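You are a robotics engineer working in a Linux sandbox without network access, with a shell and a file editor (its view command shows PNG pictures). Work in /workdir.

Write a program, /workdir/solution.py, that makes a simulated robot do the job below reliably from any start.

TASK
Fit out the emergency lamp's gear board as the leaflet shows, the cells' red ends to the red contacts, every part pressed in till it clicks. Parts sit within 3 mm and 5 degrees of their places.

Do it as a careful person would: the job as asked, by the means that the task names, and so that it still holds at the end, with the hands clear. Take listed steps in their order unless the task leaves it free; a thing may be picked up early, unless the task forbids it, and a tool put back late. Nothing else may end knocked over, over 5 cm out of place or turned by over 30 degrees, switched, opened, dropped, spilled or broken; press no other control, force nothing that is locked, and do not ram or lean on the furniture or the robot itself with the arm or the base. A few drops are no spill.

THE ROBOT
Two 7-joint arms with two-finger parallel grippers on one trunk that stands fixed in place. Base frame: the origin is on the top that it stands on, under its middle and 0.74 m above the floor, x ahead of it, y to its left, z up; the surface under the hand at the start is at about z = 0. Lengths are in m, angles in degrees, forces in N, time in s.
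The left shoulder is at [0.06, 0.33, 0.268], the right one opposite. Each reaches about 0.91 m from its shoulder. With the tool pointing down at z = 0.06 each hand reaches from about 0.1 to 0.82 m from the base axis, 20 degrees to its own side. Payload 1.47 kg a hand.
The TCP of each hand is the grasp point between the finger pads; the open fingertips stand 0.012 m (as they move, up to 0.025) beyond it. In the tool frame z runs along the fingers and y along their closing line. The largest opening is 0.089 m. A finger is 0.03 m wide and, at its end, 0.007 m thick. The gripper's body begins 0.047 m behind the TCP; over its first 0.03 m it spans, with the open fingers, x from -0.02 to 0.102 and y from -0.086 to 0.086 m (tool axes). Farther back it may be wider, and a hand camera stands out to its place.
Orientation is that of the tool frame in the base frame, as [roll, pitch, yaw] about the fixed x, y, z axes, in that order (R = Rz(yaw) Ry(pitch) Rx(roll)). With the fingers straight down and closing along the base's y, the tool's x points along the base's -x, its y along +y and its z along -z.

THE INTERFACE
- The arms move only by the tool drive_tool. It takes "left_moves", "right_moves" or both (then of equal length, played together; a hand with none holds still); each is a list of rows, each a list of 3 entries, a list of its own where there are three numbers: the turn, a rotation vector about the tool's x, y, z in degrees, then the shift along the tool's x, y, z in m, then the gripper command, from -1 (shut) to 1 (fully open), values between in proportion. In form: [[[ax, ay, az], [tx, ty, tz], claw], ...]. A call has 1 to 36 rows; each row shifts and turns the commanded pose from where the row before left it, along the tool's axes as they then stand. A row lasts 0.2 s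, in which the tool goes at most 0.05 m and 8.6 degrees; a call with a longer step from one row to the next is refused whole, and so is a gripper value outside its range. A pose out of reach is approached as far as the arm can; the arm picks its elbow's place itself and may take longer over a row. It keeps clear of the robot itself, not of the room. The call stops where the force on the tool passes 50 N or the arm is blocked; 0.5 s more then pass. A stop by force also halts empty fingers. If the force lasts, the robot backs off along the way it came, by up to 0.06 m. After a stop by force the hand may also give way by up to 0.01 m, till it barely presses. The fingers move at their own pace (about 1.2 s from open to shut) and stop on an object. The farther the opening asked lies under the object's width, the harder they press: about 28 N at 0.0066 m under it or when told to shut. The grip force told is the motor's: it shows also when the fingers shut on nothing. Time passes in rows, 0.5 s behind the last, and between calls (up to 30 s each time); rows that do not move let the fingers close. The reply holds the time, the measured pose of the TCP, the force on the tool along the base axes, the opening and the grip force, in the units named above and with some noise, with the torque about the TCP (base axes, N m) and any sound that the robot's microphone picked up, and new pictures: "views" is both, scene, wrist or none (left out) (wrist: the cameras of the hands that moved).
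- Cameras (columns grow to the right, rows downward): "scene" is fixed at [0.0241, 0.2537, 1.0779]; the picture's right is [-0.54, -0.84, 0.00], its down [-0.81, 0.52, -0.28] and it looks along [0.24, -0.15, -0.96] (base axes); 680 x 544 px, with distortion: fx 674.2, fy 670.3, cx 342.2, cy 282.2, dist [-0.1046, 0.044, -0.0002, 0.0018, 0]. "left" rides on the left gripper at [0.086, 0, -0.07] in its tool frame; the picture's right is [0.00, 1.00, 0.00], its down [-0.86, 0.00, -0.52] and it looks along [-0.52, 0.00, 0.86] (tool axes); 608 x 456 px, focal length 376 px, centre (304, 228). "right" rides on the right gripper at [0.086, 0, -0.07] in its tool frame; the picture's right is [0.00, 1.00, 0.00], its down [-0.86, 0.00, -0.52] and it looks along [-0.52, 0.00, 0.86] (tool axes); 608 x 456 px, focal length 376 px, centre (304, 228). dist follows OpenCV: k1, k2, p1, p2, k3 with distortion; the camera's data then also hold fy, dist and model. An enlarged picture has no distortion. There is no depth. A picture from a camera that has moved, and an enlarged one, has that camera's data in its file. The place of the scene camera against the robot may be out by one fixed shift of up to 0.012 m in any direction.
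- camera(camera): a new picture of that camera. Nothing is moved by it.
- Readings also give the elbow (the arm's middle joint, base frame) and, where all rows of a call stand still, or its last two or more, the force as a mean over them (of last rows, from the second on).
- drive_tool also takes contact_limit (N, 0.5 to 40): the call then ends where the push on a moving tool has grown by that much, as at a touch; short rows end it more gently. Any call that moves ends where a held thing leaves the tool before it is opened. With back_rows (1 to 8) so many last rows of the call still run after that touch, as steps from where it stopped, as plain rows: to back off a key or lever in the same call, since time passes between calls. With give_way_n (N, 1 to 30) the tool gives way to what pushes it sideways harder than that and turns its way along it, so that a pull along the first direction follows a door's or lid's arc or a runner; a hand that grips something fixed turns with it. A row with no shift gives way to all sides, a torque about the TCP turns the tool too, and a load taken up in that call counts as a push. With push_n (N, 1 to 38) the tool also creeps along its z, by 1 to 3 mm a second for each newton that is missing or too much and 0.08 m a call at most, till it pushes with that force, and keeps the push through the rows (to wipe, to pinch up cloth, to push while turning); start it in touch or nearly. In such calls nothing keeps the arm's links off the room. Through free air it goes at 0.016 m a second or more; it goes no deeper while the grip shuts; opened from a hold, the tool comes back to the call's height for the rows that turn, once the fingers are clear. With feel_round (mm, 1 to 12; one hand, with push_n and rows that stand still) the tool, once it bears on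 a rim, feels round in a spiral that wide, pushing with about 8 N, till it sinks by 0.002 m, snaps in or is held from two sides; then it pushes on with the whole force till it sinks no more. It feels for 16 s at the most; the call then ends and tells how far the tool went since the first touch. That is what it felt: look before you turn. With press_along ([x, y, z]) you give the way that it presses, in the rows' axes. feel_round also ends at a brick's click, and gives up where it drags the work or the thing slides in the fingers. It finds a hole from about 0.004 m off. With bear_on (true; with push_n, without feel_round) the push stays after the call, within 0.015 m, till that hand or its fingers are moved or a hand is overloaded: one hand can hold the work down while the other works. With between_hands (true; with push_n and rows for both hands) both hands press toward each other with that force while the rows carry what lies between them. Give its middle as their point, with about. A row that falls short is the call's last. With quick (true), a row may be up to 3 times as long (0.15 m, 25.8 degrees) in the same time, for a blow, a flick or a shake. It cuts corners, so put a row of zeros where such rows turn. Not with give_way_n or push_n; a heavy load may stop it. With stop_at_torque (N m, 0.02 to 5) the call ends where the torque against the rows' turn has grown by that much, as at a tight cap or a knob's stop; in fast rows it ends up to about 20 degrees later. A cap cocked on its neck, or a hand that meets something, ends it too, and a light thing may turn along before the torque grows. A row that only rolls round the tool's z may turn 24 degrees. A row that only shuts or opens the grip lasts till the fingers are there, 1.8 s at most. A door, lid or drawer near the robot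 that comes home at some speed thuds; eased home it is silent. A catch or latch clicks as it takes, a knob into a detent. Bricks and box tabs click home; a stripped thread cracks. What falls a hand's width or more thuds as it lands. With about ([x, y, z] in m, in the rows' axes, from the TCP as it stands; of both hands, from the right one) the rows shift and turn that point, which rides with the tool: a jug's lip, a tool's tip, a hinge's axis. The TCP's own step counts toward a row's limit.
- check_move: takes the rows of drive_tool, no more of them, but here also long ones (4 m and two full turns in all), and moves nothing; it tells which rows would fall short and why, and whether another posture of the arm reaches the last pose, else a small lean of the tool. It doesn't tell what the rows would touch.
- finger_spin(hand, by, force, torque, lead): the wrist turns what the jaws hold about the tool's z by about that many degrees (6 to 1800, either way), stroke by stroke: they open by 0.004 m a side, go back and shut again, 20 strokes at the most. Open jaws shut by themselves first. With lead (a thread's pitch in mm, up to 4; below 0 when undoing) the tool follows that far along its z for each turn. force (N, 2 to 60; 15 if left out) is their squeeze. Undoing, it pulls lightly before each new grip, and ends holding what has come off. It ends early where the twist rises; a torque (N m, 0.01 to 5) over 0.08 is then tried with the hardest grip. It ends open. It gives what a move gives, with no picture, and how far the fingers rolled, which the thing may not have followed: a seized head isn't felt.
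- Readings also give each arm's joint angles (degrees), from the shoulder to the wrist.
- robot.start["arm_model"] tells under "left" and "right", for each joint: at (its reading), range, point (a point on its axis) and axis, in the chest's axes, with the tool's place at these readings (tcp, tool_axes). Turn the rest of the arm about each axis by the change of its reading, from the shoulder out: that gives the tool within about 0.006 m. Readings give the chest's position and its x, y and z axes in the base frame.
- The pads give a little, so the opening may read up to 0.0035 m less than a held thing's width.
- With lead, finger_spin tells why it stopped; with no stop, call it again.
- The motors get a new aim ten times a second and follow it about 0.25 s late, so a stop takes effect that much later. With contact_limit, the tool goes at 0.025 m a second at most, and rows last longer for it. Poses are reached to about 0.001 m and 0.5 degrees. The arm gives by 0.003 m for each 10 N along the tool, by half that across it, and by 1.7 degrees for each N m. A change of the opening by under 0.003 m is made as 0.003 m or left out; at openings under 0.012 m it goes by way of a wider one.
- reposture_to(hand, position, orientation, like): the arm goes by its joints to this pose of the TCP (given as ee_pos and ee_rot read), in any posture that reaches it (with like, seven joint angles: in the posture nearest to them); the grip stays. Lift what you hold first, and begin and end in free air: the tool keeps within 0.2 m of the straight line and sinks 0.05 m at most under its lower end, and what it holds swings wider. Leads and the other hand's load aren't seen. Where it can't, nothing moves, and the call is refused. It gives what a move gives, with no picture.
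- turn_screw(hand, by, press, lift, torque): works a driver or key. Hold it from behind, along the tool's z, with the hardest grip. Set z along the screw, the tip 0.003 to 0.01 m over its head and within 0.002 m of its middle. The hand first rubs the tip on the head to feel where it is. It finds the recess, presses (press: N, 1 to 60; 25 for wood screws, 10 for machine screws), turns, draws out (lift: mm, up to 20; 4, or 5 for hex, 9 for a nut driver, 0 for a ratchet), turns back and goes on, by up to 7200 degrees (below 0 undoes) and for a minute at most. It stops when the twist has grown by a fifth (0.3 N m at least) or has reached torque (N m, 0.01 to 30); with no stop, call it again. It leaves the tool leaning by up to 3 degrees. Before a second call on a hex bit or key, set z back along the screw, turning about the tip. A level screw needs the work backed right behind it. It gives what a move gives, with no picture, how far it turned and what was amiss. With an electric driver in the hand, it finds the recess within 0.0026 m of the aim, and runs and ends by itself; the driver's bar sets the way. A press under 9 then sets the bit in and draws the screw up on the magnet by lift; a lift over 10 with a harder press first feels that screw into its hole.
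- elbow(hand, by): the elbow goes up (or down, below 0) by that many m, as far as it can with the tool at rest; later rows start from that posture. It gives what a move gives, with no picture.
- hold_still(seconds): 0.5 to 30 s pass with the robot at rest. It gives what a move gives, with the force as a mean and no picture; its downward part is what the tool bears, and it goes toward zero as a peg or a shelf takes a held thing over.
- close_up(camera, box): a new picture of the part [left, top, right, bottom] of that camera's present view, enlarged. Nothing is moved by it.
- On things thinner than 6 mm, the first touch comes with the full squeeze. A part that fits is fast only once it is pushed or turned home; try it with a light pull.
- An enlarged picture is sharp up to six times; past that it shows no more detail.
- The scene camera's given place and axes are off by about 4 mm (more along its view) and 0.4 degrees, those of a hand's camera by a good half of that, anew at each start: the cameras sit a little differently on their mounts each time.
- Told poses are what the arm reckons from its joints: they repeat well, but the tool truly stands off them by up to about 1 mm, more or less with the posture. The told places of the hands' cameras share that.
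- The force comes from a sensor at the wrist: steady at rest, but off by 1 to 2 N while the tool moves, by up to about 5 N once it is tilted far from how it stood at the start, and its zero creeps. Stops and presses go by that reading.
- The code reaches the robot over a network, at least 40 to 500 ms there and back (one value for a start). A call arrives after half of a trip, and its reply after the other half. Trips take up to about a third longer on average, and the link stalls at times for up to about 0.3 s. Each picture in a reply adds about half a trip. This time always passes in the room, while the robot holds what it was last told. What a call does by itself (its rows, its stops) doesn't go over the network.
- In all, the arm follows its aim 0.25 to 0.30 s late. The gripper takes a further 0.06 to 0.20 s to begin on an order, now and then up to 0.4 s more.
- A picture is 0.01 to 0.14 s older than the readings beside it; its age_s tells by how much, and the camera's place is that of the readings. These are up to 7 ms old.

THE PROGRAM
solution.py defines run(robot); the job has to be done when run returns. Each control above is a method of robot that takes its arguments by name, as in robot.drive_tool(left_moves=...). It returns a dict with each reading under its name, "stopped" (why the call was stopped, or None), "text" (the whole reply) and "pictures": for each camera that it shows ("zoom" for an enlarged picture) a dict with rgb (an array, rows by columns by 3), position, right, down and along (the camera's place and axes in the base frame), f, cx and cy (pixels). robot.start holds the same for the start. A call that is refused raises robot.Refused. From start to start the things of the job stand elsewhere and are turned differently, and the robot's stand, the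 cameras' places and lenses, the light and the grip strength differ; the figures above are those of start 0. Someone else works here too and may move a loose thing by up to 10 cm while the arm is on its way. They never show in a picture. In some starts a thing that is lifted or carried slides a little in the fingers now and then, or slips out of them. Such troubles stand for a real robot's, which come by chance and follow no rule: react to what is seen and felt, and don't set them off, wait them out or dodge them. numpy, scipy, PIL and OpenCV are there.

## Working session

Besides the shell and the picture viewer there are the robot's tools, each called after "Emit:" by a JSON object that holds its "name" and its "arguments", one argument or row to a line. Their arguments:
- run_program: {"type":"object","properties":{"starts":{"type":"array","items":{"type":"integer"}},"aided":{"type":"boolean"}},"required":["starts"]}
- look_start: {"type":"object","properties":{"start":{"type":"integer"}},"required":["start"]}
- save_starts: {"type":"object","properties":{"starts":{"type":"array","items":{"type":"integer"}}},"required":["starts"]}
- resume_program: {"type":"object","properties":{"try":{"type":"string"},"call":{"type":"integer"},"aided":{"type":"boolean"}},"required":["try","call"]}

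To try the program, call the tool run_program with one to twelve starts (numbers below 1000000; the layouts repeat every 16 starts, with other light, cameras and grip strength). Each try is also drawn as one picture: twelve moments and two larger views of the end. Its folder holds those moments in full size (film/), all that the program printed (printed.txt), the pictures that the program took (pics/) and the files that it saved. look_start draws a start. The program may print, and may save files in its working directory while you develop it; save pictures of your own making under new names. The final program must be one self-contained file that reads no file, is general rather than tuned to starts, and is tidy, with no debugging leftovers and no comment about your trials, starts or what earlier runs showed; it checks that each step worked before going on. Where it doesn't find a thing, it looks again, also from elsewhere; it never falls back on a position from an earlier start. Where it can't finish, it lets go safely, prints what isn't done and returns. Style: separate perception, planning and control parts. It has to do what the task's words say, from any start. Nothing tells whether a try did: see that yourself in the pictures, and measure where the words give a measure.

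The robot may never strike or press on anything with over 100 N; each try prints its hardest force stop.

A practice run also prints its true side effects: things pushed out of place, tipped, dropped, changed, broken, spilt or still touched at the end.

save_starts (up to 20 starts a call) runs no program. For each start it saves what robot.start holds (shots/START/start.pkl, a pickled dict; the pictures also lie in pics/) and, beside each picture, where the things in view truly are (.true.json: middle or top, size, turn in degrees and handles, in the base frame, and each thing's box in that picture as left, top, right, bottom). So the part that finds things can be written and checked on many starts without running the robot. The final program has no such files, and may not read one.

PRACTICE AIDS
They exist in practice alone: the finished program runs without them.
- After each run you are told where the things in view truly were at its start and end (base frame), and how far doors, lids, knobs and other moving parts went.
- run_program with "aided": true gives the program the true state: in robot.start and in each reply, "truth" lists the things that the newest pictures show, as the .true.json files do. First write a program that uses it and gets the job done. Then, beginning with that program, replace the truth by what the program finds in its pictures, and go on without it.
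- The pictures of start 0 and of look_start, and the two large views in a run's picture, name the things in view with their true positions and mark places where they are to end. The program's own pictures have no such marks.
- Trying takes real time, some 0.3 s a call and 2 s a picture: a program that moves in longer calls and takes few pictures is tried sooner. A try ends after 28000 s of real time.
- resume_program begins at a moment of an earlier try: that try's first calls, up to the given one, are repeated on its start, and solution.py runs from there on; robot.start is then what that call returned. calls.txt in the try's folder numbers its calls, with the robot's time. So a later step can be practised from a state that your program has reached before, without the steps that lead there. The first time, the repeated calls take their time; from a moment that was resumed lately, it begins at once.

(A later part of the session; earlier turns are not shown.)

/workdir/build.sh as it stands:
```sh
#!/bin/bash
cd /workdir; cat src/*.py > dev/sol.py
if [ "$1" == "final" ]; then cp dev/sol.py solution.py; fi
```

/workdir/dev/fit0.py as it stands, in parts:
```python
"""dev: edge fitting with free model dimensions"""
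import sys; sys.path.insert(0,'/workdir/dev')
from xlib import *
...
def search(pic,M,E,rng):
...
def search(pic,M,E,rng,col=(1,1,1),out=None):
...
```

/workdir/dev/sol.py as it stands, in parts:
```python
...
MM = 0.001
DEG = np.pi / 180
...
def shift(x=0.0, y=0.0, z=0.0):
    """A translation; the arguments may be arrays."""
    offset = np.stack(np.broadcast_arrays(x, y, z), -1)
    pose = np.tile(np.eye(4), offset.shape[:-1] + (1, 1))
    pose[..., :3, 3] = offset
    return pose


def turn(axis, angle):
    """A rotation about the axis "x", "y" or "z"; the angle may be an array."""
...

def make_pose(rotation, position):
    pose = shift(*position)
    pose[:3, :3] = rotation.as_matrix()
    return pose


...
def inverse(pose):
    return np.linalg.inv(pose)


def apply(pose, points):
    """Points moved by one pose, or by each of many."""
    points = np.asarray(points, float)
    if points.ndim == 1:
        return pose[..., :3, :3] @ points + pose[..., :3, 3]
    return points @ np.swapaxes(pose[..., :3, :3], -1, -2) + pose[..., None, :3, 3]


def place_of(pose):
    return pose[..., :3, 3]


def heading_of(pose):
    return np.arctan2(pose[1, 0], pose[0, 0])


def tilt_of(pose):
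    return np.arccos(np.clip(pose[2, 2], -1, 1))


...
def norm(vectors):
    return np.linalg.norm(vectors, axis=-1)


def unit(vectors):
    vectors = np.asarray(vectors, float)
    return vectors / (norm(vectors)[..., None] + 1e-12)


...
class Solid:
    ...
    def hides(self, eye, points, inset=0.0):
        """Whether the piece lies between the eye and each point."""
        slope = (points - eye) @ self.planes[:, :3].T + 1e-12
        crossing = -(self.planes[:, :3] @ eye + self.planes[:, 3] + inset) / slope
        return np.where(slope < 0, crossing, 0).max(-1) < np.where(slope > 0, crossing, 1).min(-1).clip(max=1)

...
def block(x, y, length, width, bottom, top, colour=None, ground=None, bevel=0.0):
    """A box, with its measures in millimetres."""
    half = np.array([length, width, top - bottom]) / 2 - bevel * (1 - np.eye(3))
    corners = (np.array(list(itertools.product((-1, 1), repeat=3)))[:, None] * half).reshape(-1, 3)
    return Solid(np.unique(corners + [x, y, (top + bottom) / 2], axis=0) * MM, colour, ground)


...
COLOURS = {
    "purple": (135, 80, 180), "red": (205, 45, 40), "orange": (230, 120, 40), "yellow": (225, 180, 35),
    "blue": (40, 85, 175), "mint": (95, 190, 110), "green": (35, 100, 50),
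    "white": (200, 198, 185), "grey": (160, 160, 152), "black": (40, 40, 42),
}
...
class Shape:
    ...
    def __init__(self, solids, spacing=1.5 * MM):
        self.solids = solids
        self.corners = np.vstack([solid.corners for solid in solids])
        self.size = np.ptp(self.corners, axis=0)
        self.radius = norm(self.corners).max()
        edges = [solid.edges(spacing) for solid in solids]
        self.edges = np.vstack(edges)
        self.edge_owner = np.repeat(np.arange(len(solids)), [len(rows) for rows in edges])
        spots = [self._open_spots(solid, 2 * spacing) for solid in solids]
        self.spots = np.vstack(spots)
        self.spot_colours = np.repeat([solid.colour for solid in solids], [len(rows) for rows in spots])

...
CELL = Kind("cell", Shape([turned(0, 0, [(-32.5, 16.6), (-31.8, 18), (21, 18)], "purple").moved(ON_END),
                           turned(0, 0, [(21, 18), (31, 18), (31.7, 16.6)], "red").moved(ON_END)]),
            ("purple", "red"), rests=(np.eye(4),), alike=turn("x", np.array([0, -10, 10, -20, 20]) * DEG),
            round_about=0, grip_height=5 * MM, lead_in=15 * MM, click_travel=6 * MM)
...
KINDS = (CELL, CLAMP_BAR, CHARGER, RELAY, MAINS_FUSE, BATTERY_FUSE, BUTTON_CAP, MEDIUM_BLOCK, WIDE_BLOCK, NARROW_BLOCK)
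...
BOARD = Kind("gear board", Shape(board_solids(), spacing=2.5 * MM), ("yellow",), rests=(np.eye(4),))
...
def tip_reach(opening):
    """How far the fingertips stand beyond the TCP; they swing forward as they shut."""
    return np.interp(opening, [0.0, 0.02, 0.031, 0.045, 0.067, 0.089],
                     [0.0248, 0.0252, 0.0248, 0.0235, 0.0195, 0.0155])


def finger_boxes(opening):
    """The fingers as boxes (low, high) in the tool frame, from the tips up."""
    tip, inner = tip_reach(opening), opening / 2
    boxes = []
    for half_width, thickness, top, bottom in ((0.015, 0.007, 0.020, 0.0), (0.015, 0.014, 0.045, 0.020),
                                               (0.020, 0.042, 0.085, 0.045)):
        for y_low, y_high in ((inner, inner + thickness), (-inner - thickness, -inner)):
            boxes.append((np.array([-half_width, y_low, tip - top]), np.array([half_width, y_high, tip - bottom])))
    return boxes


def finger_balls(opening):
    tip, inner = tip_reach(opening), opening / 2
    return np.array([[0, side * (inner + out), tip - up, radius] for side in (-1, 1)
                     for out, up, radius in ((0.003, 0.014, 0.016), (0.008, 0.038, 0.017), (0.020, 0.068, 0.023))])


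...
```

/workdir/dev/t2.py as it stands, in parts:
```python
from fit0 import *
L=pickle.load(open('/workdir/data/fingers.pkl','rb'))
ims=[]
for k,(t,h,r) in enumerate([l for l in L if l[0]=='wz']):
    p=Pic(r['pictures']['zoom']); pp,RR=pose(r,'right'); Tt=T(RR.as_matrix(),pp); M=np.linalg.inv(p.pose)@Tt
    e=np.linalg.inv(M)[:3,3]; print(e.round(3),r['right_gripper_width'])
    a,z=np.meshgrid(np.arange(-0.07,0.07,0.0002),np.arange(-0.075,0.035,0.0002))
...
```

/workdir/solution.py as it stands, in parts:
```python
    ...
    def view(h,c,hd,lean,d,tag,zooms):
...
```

View /workdir/pics/a.png

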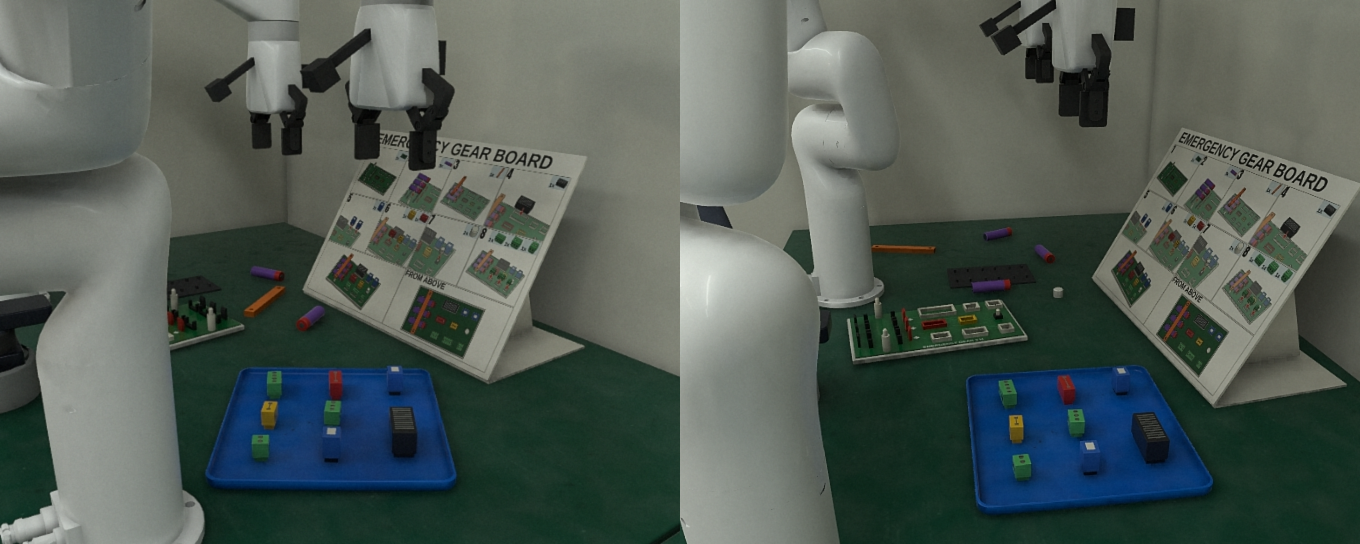

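```bash
cd /workdir && cat > src/30_perception.py <<'E'
# =============================================================================
# Perception: pictures, fitting shapes to them, and finding things
# =============================================================================

def colour_masks(image):
    """For each named colour, the pixels that may show it."""
    hue, saturation, value = np.moveaxis(cv2.cvtColor(image / 255, cv2.COLOR_RGB2HSV), -1, 0)

    def tinted(low, high, least):
        return ((hue - low) % 360 < high - low) & (saturation > least) & (value > 0.06)

    green, blue = tinted(100, 180, 0.22), tinted(195, 242, 0.35)
    level = np.median(value[green | blue]) if (green | blue).any() else np.median(value)
    neutral = saturation < 0.27
    return {
        "purple": tinted(243, 310, 0.22), "red": tinted(-28, 15, 0.38), "orange": tinted(15, 35, 0.45),
        "yellow": tinted(35, 64, 0.42), "green": green, "blue": blue, "mint": tinted(100, 140, 0.25),
        "white": neutral & (value > 1.15 * level), "grey": neutral & (value > 0.5 * level),
        "black": neutral | (value < 0.3 * level),
    }


class View:
    """A picture, the pose of its camera, and which of its pixels are blocked from sight."""

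    def __init__(self, picture, correction=np.eye(4)):
        axes = np.transpose([picture[axis] for axis in ("right", "down", "along")])
        self.pose = make_pose(Rotation.from_matrix(axes), picture["position"]) @ correction
        self.eye = place_of(self.pose)
        self.focal, self.centre = picture["f"], np.array([picture["cx"], picture["cy"]]) - 0.5
        self.image = cv2.GaussianBlur(picture["rgb"].astype(np.float32), (0, 0), 0.7)
        self.masks = colour_masks(self.image)
        self.free = np.ones(self.image.shape[:2], bool)

    def depth(self, points):
        return (points - self.eye) @ self.pose[:3, 2]

    def project(self, points):
        local = (points - self.eye) @ self.pose[:3, :3]
        return self.centre + self.focal * local[..., :2] / np.maximum(local[..., 2:], 0.005)

    def on_level(self, pixels, height):
        """Where the rays of these pixels meet a level plane."""
        rays = (pixels - self.centre) / self.focal @ self.pose[:3, :2].T + self.pose[:3, 2]
        return self.eye + rays * ((height - self.eye[2]) / np.minimum(rays[..., 2], -0.01))[..., None]

    def read(self, mask, pixels):
        """The mask's value at the pixels; outside the picture it is false."""
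        limit = np.array(mask.shape[::-1]) - 1
        inside = ((pixels > 1) & (pixels < limit - 1)).all(-1)
        index = np.rint(np.clip(pixels, 0, limit)).astype(int)
        return mask[index[..., 1], index[..., 0]] & inside

    def shows(self, points):
        return self.read(self.free, self.project(points))

    def outline(self, solids, pose, margin=2):
        """The pixels that the solids cover."""
        mask = np.zeros(self.free.shape, np.uint8)
        for solid in solids:
            corners = apply(pose, solid.corners)
            if self.depth(corners).min() > 0.005:
                cv2.fillConvexPoly(mask, cv2.convexHull(np.rint(self.project(corners)).astype(np.int32)), 1)
        return cv2.dilate(mask, np.ones((2 * margin + 1,) * 2, np.uint8)) > 0

    def block_where(self, hidden):
        """Blocks the pixels whose point just over the table is hidden, as the given function tells."""
        height, width = self.free.shape
        grid = np.stack(np.meshgrid(np.arange(1.5, width, 4), np.arange(1.5, height, 4)), -1)
        mask = hidden(self.eye, self.on_level(grid, 0.015).reshape(-1, 3)).reshape(grid.shape[:2])
        self.free &= cv2.resize(mask.astype(np.uint8), (width, height), interpolation=cv2.INTER_NEAREST) == 0


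@dataclass(eq=False)
class Thing:
    """Something of a known kind at a pose; trust tells how well pictures bore it out, from 0 to 1."""
    kind: Kind
    pose: np.ndarray
    trust: float = 0.0

    @property
    def place(self):
        return place_of(self.pose)

    def distance(self, points):
        return self.kind.shape.distance(apply(inverse(self.pose), points))


def on_silhouette(edges, eye):
    """Which edge samples lie between a face turned to the eye and one turned away."""
    sight = eye[..., None, :] - edges[:, 0]
    return ((sight * edges[:, 2]).sum(-1) > 0) != ((sight * edges[:, 3]).sum(-1) > 0)


def visible_edges(view, shape, pose, others):
    """Indices of the shape's edge samples that should show as a change of colour."""
    eye = apply(inverse(pose), view.eye)
    index = np.flatnonzero(on_silhouette(shape.edges, eye) & view.shows(apply(pose, shape.edges[:, 0])))
    points, owner = shape.edges[index, 0], shape.edge_owner[index]
    beside = points + 0.6 * MM * unit(shape.edges[index, 2] + shape.edges[index, 3])
    colours = np.array([solid.colour for solid in shape.solids])[owner]
    hidden = np.zeros(len(index), bool)
    for k, solid in enumerate(shape.solids):
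        if not solid.ground:
            hidden |= (owner != k) & solid.hides(eye, points, inset=0.2 * MM)
            alike = (owner != k) & (colours == solid.colour) & (solid is not shape.solids[0] or len(shape.solids) < 20)
            hidden[alike] |= solid.hides(eye, eye + 2 * (beside[alike] - eye))
    for other in others:
        into = inverse(other.pose)
        for solid in other.kind.shape.solids[:2]:
            hidden |= solid.hides(apply(into, view.eye), apply(into @ pose, points), inset=-0.8 * MM)
    return index[~hidden]


def find_edges(view, shape, pose, index, reach):
    """Searches across each edge sample, so many metres either way, for where its piece's colour ends.

    Gives the points, the outward directions in the picture, the pixels found and which of them are sound.
    """
    edges, owner = shape.edges[index], shape.edge_owner[index]
    points = apply(pose, edges[:, 0])
    pixels = view.project(points)
    along = unit(view.project(apply(pose, edges[:, 0] + 1e-4 * edges[:, 1])) - pixels)
    outward = view.project(apply(pose, edges[:, 0] + 1e-4 * (edges[:, 2] + edges[:, 3]))) - pixels
    across = along[:, ::-1] * [-1, 1]
    across *= np.sign((across * outward).sum(-1))[:, None]

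    span = max(reach * view.focal / np.median(view.depth(points)), 2.0)
    offsets = np.arange(-np.ceil(span) - 1.5, np.ceil(span) + 1.6, 0.5)
    line = pixels[:, None] + offsets[:, None] * across[:, None]
    profile = sum(cv2.remap(view.image, (line + side * along[:, None]).astype(np.float32), None, cv2.INTER_LINEAR,
                            borderMode=cv2.BORDER_REPLICATE) for side in (-1, 0, 1)) / 3

    inner = np.array([COLOURS.get(solid.colour, (0, 0, 0)) for solid in shape.solids], float)[owner]
    ground = np.array([COLOURS.get(solid.ground, (0, 0, 0)) for solid in shape.solids], float)[owner]
    shade = unit(inner)[:, None]
    strangeness = norm(profile - (profile * shade).sum(-1, keepdims=True) * shade)
    toward_ground = (profile * unit(ground - inner)[:, None]).sum(-1)
    by_brightness = ground.any(-1) & (np.abs(norm(ground) - norm(inner)) > 100)
    level = np.where(by_brightness[:, None], toward_ground, strangeness)

    rise, offsets = level[:, 3:] - level[:, :-3], (offsets[3:] + offsets[:-3]) / 2
    peaks = (rise[:, 1:-1] >= rise[:, 2:]) & (rise[:, 1:-1] >= rise[:, :-2])
    best = np.argmax(peaks * rise[:, 1:-1] * np.exp(-0.5 * (offsets[1:-1] / (0.8 * span)) ** 2), 1)
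    rows = np.arange(len(index))
    before, peak, after = (rise[rows, best + k] for k in range(3))
    fine = np.clip(0.25 * (before - after) / np.minimum(before - 2 * peak + after, -1e-6), -0.5, 0.5)
    found = pixels + (offsets[best + 1] + fine)[:, None] * across
    return points, across, found, peaks[rows, best] & (peak > 3.5) & view.read(view.free, found)


def edge_misfit(view, shape, pose, index, reach):
    """For each edge sample: how far off the picture's edge lies, the doubt in that, and its rate with the pose."""
    points, across, found, sound = find_edges(view, shape, pose, index, reach)
    pixel = view.depth(points) / view.focal
    misfit = np.where(sound, ((found - view.project(points)) * across).sum(-1) * pixel, np.inf)
    sideways = across @ view.pose[:3, :2].T
    normal = sideways - (((points - view.eye) * sideways).sum(-1) / view.depth(points))[:, None] * view.pose[:3, 2]
    return misfit, np.hypot(0.4 * pixel, 0.12 * MM), np.c_[normal, np.cross(points - place_of(pose), normal)]


def agreement(view, thing, others=()):
    """The share of the thing's edges that the picture bears out."""
    shape = thing.kind.shape
    index = visible_edges(view, shape, thing.pose, others)
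    if len(index) < 10:
        return 0.0
    misfit, doubt, _ = edge_misfit(view, shape, thing.pose, index, 1 * MM)
    borne_out = np.abs(misfit) < 3 * doubt
    may_blend_in = np.array([solid.colour == "blue" for solid in shape.solids])[shape.edge_owner[index]]
    return borne_out.sum() / max((borne_out | ~may_blend_in).sum(), 20)


def fit(views, thing, leeway, reach, others=(), axes=np.eye(3)):
    """The thing with its pose fitted to the edges in the views.

    Leeway is the doubt in the given pose, along and about the axes; reach is how far edges are sought at first.
    """
    shape, pose, frame = thing.kind.shape, thing.pose.copy(), np.kron(np.eye(2), axes)
    for stage, span in enumerate(np.geomspace(reach, 0.7 * MM, 7)):
        if stage % 3 == 0:
            seen = [(view, visible_edges(view, shape, pose, others)) for view in views]
        rows = [edge_misfit(view, shape, pose, index, span) for view, index in seen if len(index)]
        if not rows:
            break
        misfit, doubt, rate = (np.concatenate(column) for column in zip(*rows))
        misfit, doubt, rate = (column[np.isfinite(misfit)] for column in (misfit, doubt, rate @ frame))
        drift = np.r_[place_of(pose) - thing.place,
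                      Rotation.from_matrix(pose[:3, :3] @ thing.pose[:3, :3].T).as_rotvec()] @ frame
        step = np.zeros(6)
        for _ in range(4):
            scale = np.maximum(doubt, 0.25 * span)
            weight = 1 / (scale ** 2 + (misfit - rate @ step) ** 2) / 8
            hold = 1 / (np.square(leeway) + (drift + step) ** 2 / 6)
            step = np.linalg.solve(rate.T * weight @ rate + np.diag(hold), rate.T * weight @ misfit - hold * drift)
        step = frame @ step
        pose = make_pose(Rotation.from_rotvec(step[3:]) * Rotation.from_matrix(pose[:3, :3]), place_of(pose) + step[:3])
    fitted = Thing(thing.kind, pose)
    fitted.trust = agreement(views[-1], fitted, others)
    return fitted


def leeway(sideways, upward, tilt, spin):
    return np.array([sideways * MM, sideways * MM, upward * MM, tilt * DEG, tilt * DEG, spin * DEG])


def facing_areas(view, spots, poses):
    """For each pose and spot, the cosine under which the view sees it; zero if turned away."""
    sight = unit(apply(inverse(poses), view.eye)[:, None] - spots[:, 0])
    return np.maximum((sight * spots[:, 1]).sum(-1), 0)


def colour_match(view, kind, poses, masks):
    """For each pose: how far the picture has the kind's colours inside its outline, and others round it."""
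    shape = kind.shape
    every = max(len(shape.spots) // 800, 1)
    spots, colours = shape.spots[::every], shape.spot_colours[::every]
    pixels = view.project(apply(poses, spots[:, 0]))
    facing = facing_areas(view, spots, poses)
    areas = facing * view.read(view.free, pixels)
    score, total = 0.0, 1e-9
    for colour in set(colours) & set(masks):
        own = colours == colour
        area = areas[:, own].sum(1) + 1e-9
        score += (areas[:, own] * view.read(masks[colour], pixels[:, own])).sum(1) / np.sqrt(area)
        total += np.sqrt(area)
    score *= np.minimum(areas.sum(1) / facing.sum(1) / 0.6, 1) / total
    body = shape.solids[0].colour
    if body == "blue" or kind is BOARD:
        return score
    edges = shape.edges[shape.edge_owner == 0][::3]
    ring = view.project(apply(poses, edges[:, 0] + 3 * MM * unit(edges[:, 2] + edges[:, 3])))
    counted = on_silhouette(edges, apply(inverse(poses), view.eye)) & view.read(view.free, ring)
    return score * (1 - (counted & view.read(masks[body], ring)).sum(1) / np.maximum(counted.sum(1), 1))


def guess_poses(view, kind, rest, colour, centre, area, floor):
    """Poses at all headings that put the kind's patch of this colour on a blob of about its size."""
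    shape = kind.shape
    count = 72 if kind is BOARD else 24
    poses = turn("z", np.arange(count) * 2 * np.pi / count) @ rest
    poses[:, :3, 3] = view.on_level(centre, floor + shape.size[2] / 2)
    poses[:, 2, 3] = floor - apply(rest, shape.corners)[:, 2].min()
    spots = shape.spots[[name == colour or (name, colour) == ("grey", "black") for name in shape.spot_colours]]
    facing = facing_areas(view, spots, poses) + 1e-9
    middle = (apply(poses, spots[:, 0]) * facing[..., None]).sum(1) / facing.sum(1)[:, None]
    poses[:, :3, 3] += view.on_level(np.tile(centre, (count, 1)), middle[:, 2]) - middle
    ratio = area * (view.depth(middle) / view.focal) ** 2 / (facing.sum(1) * shape.spot_area)
    return poses[(ratio > 0.35) & (ratio < 3.5)]


def best_guess(view, kind, poses, masks):
    """The pose that matches the colours best, improved by a short random search."""
    random = np.random.default_rng(0)
    scores = colour_match(view, kind, poses, masks)
    for spread in (1.0, 0.6, 0.3):
        if scores.max() < 0.3:
            break
        best = poses[scores.argmax()]
        x, y, spin = random.normal(size=(3, 40)) * spread * [[4 * MM], [4 * MM], [min(3 * MM / kind.shape.radius, 0.15)]]
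        poses = shift(best[0, 3] + x, best[1, 3] + y) @ turn("z", spin) @ shift(-best[0, 3], -best[1, 3]) @ best
        poses[0] = best
        scores = colour_match(view, kind, poses, masks)
    return poses[scores.argmax()], scores.max()


def detect(view, kinds, floor_at, others=(), wanted=lambda place: True):
    """The things of these kinds in a view, apart from the others that are known to be there."""
    unexplained, found = view.free.copy(), []
    for other in others:
        unexplained &= ~view.outline(other.kind.shape.solids[2 * (other.kind is BOARD):], other.pose)
    for _ in range(2):
        candidates = []
        masks = {colour: mask & unexplained for colour, mask in view.masks.items()}
        for colour in {colour for kind in kinds for colour in kind.seeds}:
            closed = cv2.morphologyEx(masks[colour].astype(np.uint8), cv2.MORPH_CLOSE, np.ones((3, 3), np.uint8))
            _, _, stats, centres = cv2.connectedComponentsWithStats(closed)
            for area, centre in zip(stats[1:, cv2.CC_STAT_AREA], centres[1:]):
                place = view.on_level(centre, 0.015)
                if area >= 20 and wanted(place):
                    for kind in kinds:
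                        if colour in kind.seeds:
                            candidates += explain_blob(view, kind, colour, centre, area, floor_at(place), masks, others)
        known = len(found)
        for thing in sorted(candidates, key=lambda thing: -thing.trust):
            if all(other.distance(thing.place) > 3 * MM for other in found):
                found.append(thing)
                unexplained &= ~view.outline(thing.kind.shape.solids, thing.pose)
        if not any(thing.kind is CELL for thing in found[known:]):
            break
        kinds = (CELL,)
    return found


def explain_blob(view, kind, colour, centre, area, floor, masks, others):
    """The ways in which a thing of this kind, resting on any of its sides, accounts for a blob."""
    things = []
    for rest in kind.rests:
        poses = guess_poses(view, kind, rest, colour, centre, area, floor)
        pose, match = best_guess(view, kind, poses, masks) if len(poses) else (None, 0)
        if match > 0.5:
            thing = fit([view], Thing(kind, pose), leeway(5, 3, 2, 10), 3 * MM, others)
            thing.trust *= colour_match(view, kind, thing.pose[None], masks)[0] * (1 if rest is kind.rests[0] else 0.9)
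            if thing.trust > 0.35:
                things.append(thing)
            if thing.trust > 0.75:
                break
    return things


E
python3 - <<'E'
s=open('/workdir/src/20_product.py').read()
s=s.replace("""        self.spots = np.vstack(spots)
""","""        self.spots, self.spot_area = np.vstack(spots), (2 * spacing) ** 2
""")
open('/workdir/src/20_product.py','w').write(s)
s=open('/workdir/src/40_robot.py').read()
a=s.index('def finger_boxes'); b=s.index('def finger_balls')
s=s[:a]+'''def finger_solids(opening):
    """The fingers in the tool frame: plate, backing, knuckle and link of each."""
    tip, inner = tip_reach(opening) / MM, opening / 2 / MM
    return [block(0, side * (inner + (near + far) / 2), width, far - near, tip - top, tip - bottom)
            for side in (-1, 1)
            for width, near, far, bottom, top in ((31, 0, 7, 0, 38), (17, 7, 13, 8, 38), (29, 2, 19, 38, 70),
                                                  (18, 19, 48, 48, 85))]


'''+s[b:]
open('/workdir/src/40_robot.py','w').write(s)
E
./build.sh; cat > dev/plib.py <<'E'
import pickle,time,sys,json
sys.path.insert(0,'/workdir/dev')
from sol import *
np.set_printoptions(precision=4,suppress=True,linewidth=200)
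def tool_of(r,h): return make_pose(Rotation.from_euler('xyz',r[h+'_ee_rot'],degrees=True),r[h+'_ee_pos'])
def mkview(r,h,corr=np.eye(4),key=None):
    p=r['pictures'][key] if key else list(r['pictures'].values())[0]
    v=View(p,corr); v.rgb=p['rgb']; v.tool=tool_of(r,h); v.truth=r.get('truth')
    v.free&=~v.outline(finger_solids(r[h+'_gripper_width']),v.tool,int(max(2,1.5*MM*v.focal/0.11)) if corr[0,3]==0 else 2)
    return v
def load(name,corr=None):
    return [(i,t,mkview(r,h,corr[h] if corr else np.eye(4))) for i,(t,h,r) in enumerate(pickle.load(open('/workdir/data/'+name,'rb'))) if r.get('pictures')]
def overlay(v,things,sc=1.5,others=(),label=True):
    im=v.rgb[:,:,::-1].copy(); im[~v.free]=im[~v.free]//2+np.uint8([40,0,40])
    im=cv2.resize(im,None,fx=sc,fy=sc,interpolation=cv2.INTER_CUBIC)
    for t in things:
        idx=visible_edges(v,t.kind.shape,t.pose,others)
        if len(idx):
            m,d,_=edge_misfit(v,t.kind.shape,t.pose,idx,1*MM)
            for u,ok in zip((v.project(apply(t.pose,t.kind.shape.edges[idx,0]))+0.5)*sc-0.5,abs(m)<3*d):
                cv2.circle(im,(int(u[0]*16),int(u[1]*16)),12,(0,255,255) if ok else (255,0,255),-1,cv2.LINE_AA,4)
        u=v.project(t.place)*sc
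        if label: cv2.putText(im,f'{t.kind.name[:8]} {t.trust:.2f}',(int(u[0])+10,int(u[1])-10),0,0.45,(255,255,255),1)
    return im
def sheet(ims,cols,name='a'):
    ims=list(ims)
    while len(ims)%cols: ims.append(ims[0]*0)
    cv2.imwrite(f'/workdir/pics/{name}.png',np.vstack([np.hstack(ims[i:i+cols]) for i in range(0,len(ims),cols)]))
def desc(t): return f"{t.kind.name[:14]:14s} {(t.place*1000).round(1)} yaw {heading_of(t.pose)/DEG:.1f} tilt {tilt_of(t.pose)/DEG:.1f} trust {t.trust:.2f}"
E
cat > dev/t4.py <<'E'
from plib import *
V=[(i,t,v) for i,t,v in load('tray6.pkl') if v.focal<400]
ims=[]
for i,t,v in V:
    t0=time.time()
    B=detect(v,(BOARD,),lambda p:0.0) if t=='board' else []
    t1=time.time()
    F=detect(v,KINDS,lambda p:0.002,B)
    print(i,t,round(t1-t0,2),round(time.time()-t1,2))
    for f in B+F: print('   ',desc(f))
    ims.append(overlay(v,B+F,1))
sheet(ims[1:],3)
E
cd dev; python3 t4.py
```

```text
0 rack 0.0 0.66
    cell           [269.2 386.9  11.8] yaw -100.0 tilt 0.7 trust 0.63
2 rack 0.0 0.89
    cell           [271.4 386.2  14.3] yaw -99.4 tilt 0.9 trust 0.70
5 tray 0.0 2.87
    mains fuse     [ 272.8 -135.8   11.4] yaw -60.3 tilt 0.3 trust 0.86
    relay          [ 335.5 -261.9   19.6] yaw -67.7 tilt 1.5 trust 0.83
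    cell           [112.3 172.9   9.8] yaw -151.6 tilt 0.3 trust 0.80
    relay          [ 333.3 -104.2   18.8] yaw -65.0 tilt 1.3 trust 0.76
    battery fuse   [ 244.3 -233.5   11.2] yaw 114.2 tilt 0.5 trust 0.62
    relay          [ 178.3 -154.7   10.7] yaw 116.5 tilt 89.7 trust 0.49
    narrow termina [311.9 189.3  10.4] yaw 148.2 tilt 90.2 trust 0.40
    relay          [341.3 -71.5  10.6] yaw 114.2 tilt 90.2 trust 0.36
12 tray 0.0 2.0
    relay          [ 337.2 -262.6   19.4] yaw 117.8 tilt 0.4 trust 0.82
    mains fuse     [ 275.2 -142.5   13.3] yaw 119.5 tilt 0.5 trust 0.70
    battery fuse   [ 245.4 -240.2   12.5] yaw 115.8 tilt 1.3 trust 0.69
    relay          [ 334.8 -105.8   17.8] yaw -61.5 tilt 0.7 trust 0.64
    charger module [ 388.  -209.    18.4] yaw -62.9 tilt 0.2 trust 0.63
    relay          [ 249.  -163.7   11.9] yaw 115.6 tilt 91.7 trust 0.52
    relay          [ 252.6 -260.8   10.9] yaw 32.7 tilt 90.2 trust 0.42
    charger module [ 24.9 -37.1  17. ] yaw -167.4 tilt 179.2 trust 0.38
    relay          [ 225.  -220.9    9.2] yaw 26.1 tilt 89.7 trust 0.38
19 tray 0.0 2.67
    mains fuse     [ 280.  -141.6   12.4] yaw -60.3 tilt 0.5 trust 0.91
    relay          [ 339.3 -260.7   18.8] yaw -56.1 tilt 1.6 trust 0.85
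    relay          [ 332.4 -634.6   18.6] yaw -108.7 tilt 179.6 trust 0.63
    battery fuse   [ 252.  -240.1   11.4] yaw 113.2 tilt 0.5 trust 0.61
    relay          [ 271.9 -248.5   10. ] yaw 98.1 tilt 90.7 trust 0.51
    relay          [ 269.7 -232.3   11.2] yaw -169.7 tilt 90.1 trust 0.50
    charger module [ 394.8 -209.8   16.1] yaw -63.5 tilt 178.9 trust 0.49
    relay          [ 338.3 -104.1   20.1] yaw -151.8 tilt 0.6 trust 0.47
    relay          [ 258.7 -327.    11. ] yaw 102.2 tilt 90.2 trust 0.44
    relay          [ 338.9 -291.5    9.9] yaw -64.4 tilt 89.6 trust 0.41
    relay          [265.4 -90.   12.1] yaw 176.1 tilt 90.0 trust 0.40
    medium termina [ 218.7 -175.2   15.2] yaw -58.1 tilt 0.3 trust 0.36
    relay          [ 325.9 -208.7   10.7] yaw 117.4 tilt 89.0 trust 0.35
26 tray 0.0 2.24
    battery fuse   [ 251.8 -233.4    9.8] yaw 113.7 tilt 0.7 trust 0.92
    mains fuse     [ 278.8 -136.7   12. ] yaw -61.1 tilt 1.7 trust 0.85
    relay          [ 335.3 -102.1   18.1] yaw 116.2 tilt 1.0 trust 0.74
    relay          [ 335.8 -259.8   19.2] yaw 118.2 tilt 0.6 trust 0.72
    wide terminal  [ 215.3 -168.4   14. ] yaw -57.4 tilt 179.7 trust 0.47
    relay          [ 245.7 -213.2   11. ] yaw -157.9 tilt 91.7 trust 0.42
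    battery fuse   [318.8  93.5   8.4] yaw 86.0 tilt 90.9 trust 0.39
    relay          [349.  -60.6  11.2] yaw 28.1 tilt 90.0 trust 0.36
    relay          [ 268.8 -256.    11.3] yaw -68.3 tilt 91.2 trust 0.36
    charger module [368.5 117.1  18.7] yaw 79.4 tilt 179.2 trust 0.35
33 tray 0.0 1.78
    relay          [ 335.9 -263.    18.2] yaw -64.8 tilt 0.9 trust 0.86
    mains fuse     [ 275.2 -141.8   11.7] yaw 120.1 tilt 2.5 trust 0.81
    relay          [ 334.7 -107.9   21.3] yaw -60.5 tilt 0.5 trust 0.75
    charger module [ 387.2 -208.8   23.1] yaw -62.9 tilt 178.9 trust 0.74
    battery fuse   [ 246.8 -238.3   10.7] yaw 112.6 tilt 0.8 trust 0.64
    medium termina [ 304.5 -204.3   12.4] yaw -67.6 tilt 3.5 trust 0.62
    relay          [ 231.9 -255.9   11. ] yaw 129.4 tilt 90.1 trust 0.50
    medium termina [ 212.6 -171.6   15.9] yaw -57.7 tilt 0.8 trust 0.43
    relay          [ 189.3 -176.6   10.4] yaw -54.2 tilt 90.1 trust 0.42
    relay          [ 281.  -289.8   17.1] yaw -55.4 tilt 178.2 trust 0.39
    relay          [ 265.2 -314.3   12.1] yaw 104.7 tilt 90.3 trust 0.36
40 board 0.14 0.77
    gear board     [325.  121.4  -2. ] yaw -100.3 tilt 0.8 trust 0.50
    relay          [ 220.6 -122.7   10.9] yaw 42.7 tilt 90.2 trust 0.72
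    cell           [114.7 172.4  10.5] yaw -149.8 tilt 1.0 trust 0.58
41 board 0.25 1.18
    gear board     [328.2 123.7  -1.8] yaw -100.1 tilt 1.4 trust 0.52
    clamp bar      [566.9  11.3  10.8] yaw 155.7 tilt 97.3 trust 0.53
    relay          [ 416.  -182.5   11.1] yaw -66.5 tilt 89.7 trust 0.37
    mains fuse     [576.5 210.3  13.9] yaw 21.3 tilt 179.9 trust 0.37
42 board 0.13 2.14
    clamp bar      [411.9 331.1   9.9] yaw -81.0 tilt 1.0 trust 0.60
    battery fuse   [315.9  75.4  16. ] yaw 80.2 tilt 178.6 trust 0.57
    cell           [269.1 390.4  11.2] yaw -102.1 tilt 1.8 trust 0.40
    narrow termina [505.8  35.3  13.8] yaw 1.4 tilt 0.6 trust 0.40
    wide terminal  [365.5 102.5  11.4] yaw 79.9 tilt 178.4 trust 0.39
    wide terminal  [508.6  62.   18.9] yaw 105.3 tilt 90.5 trust 0.39
```

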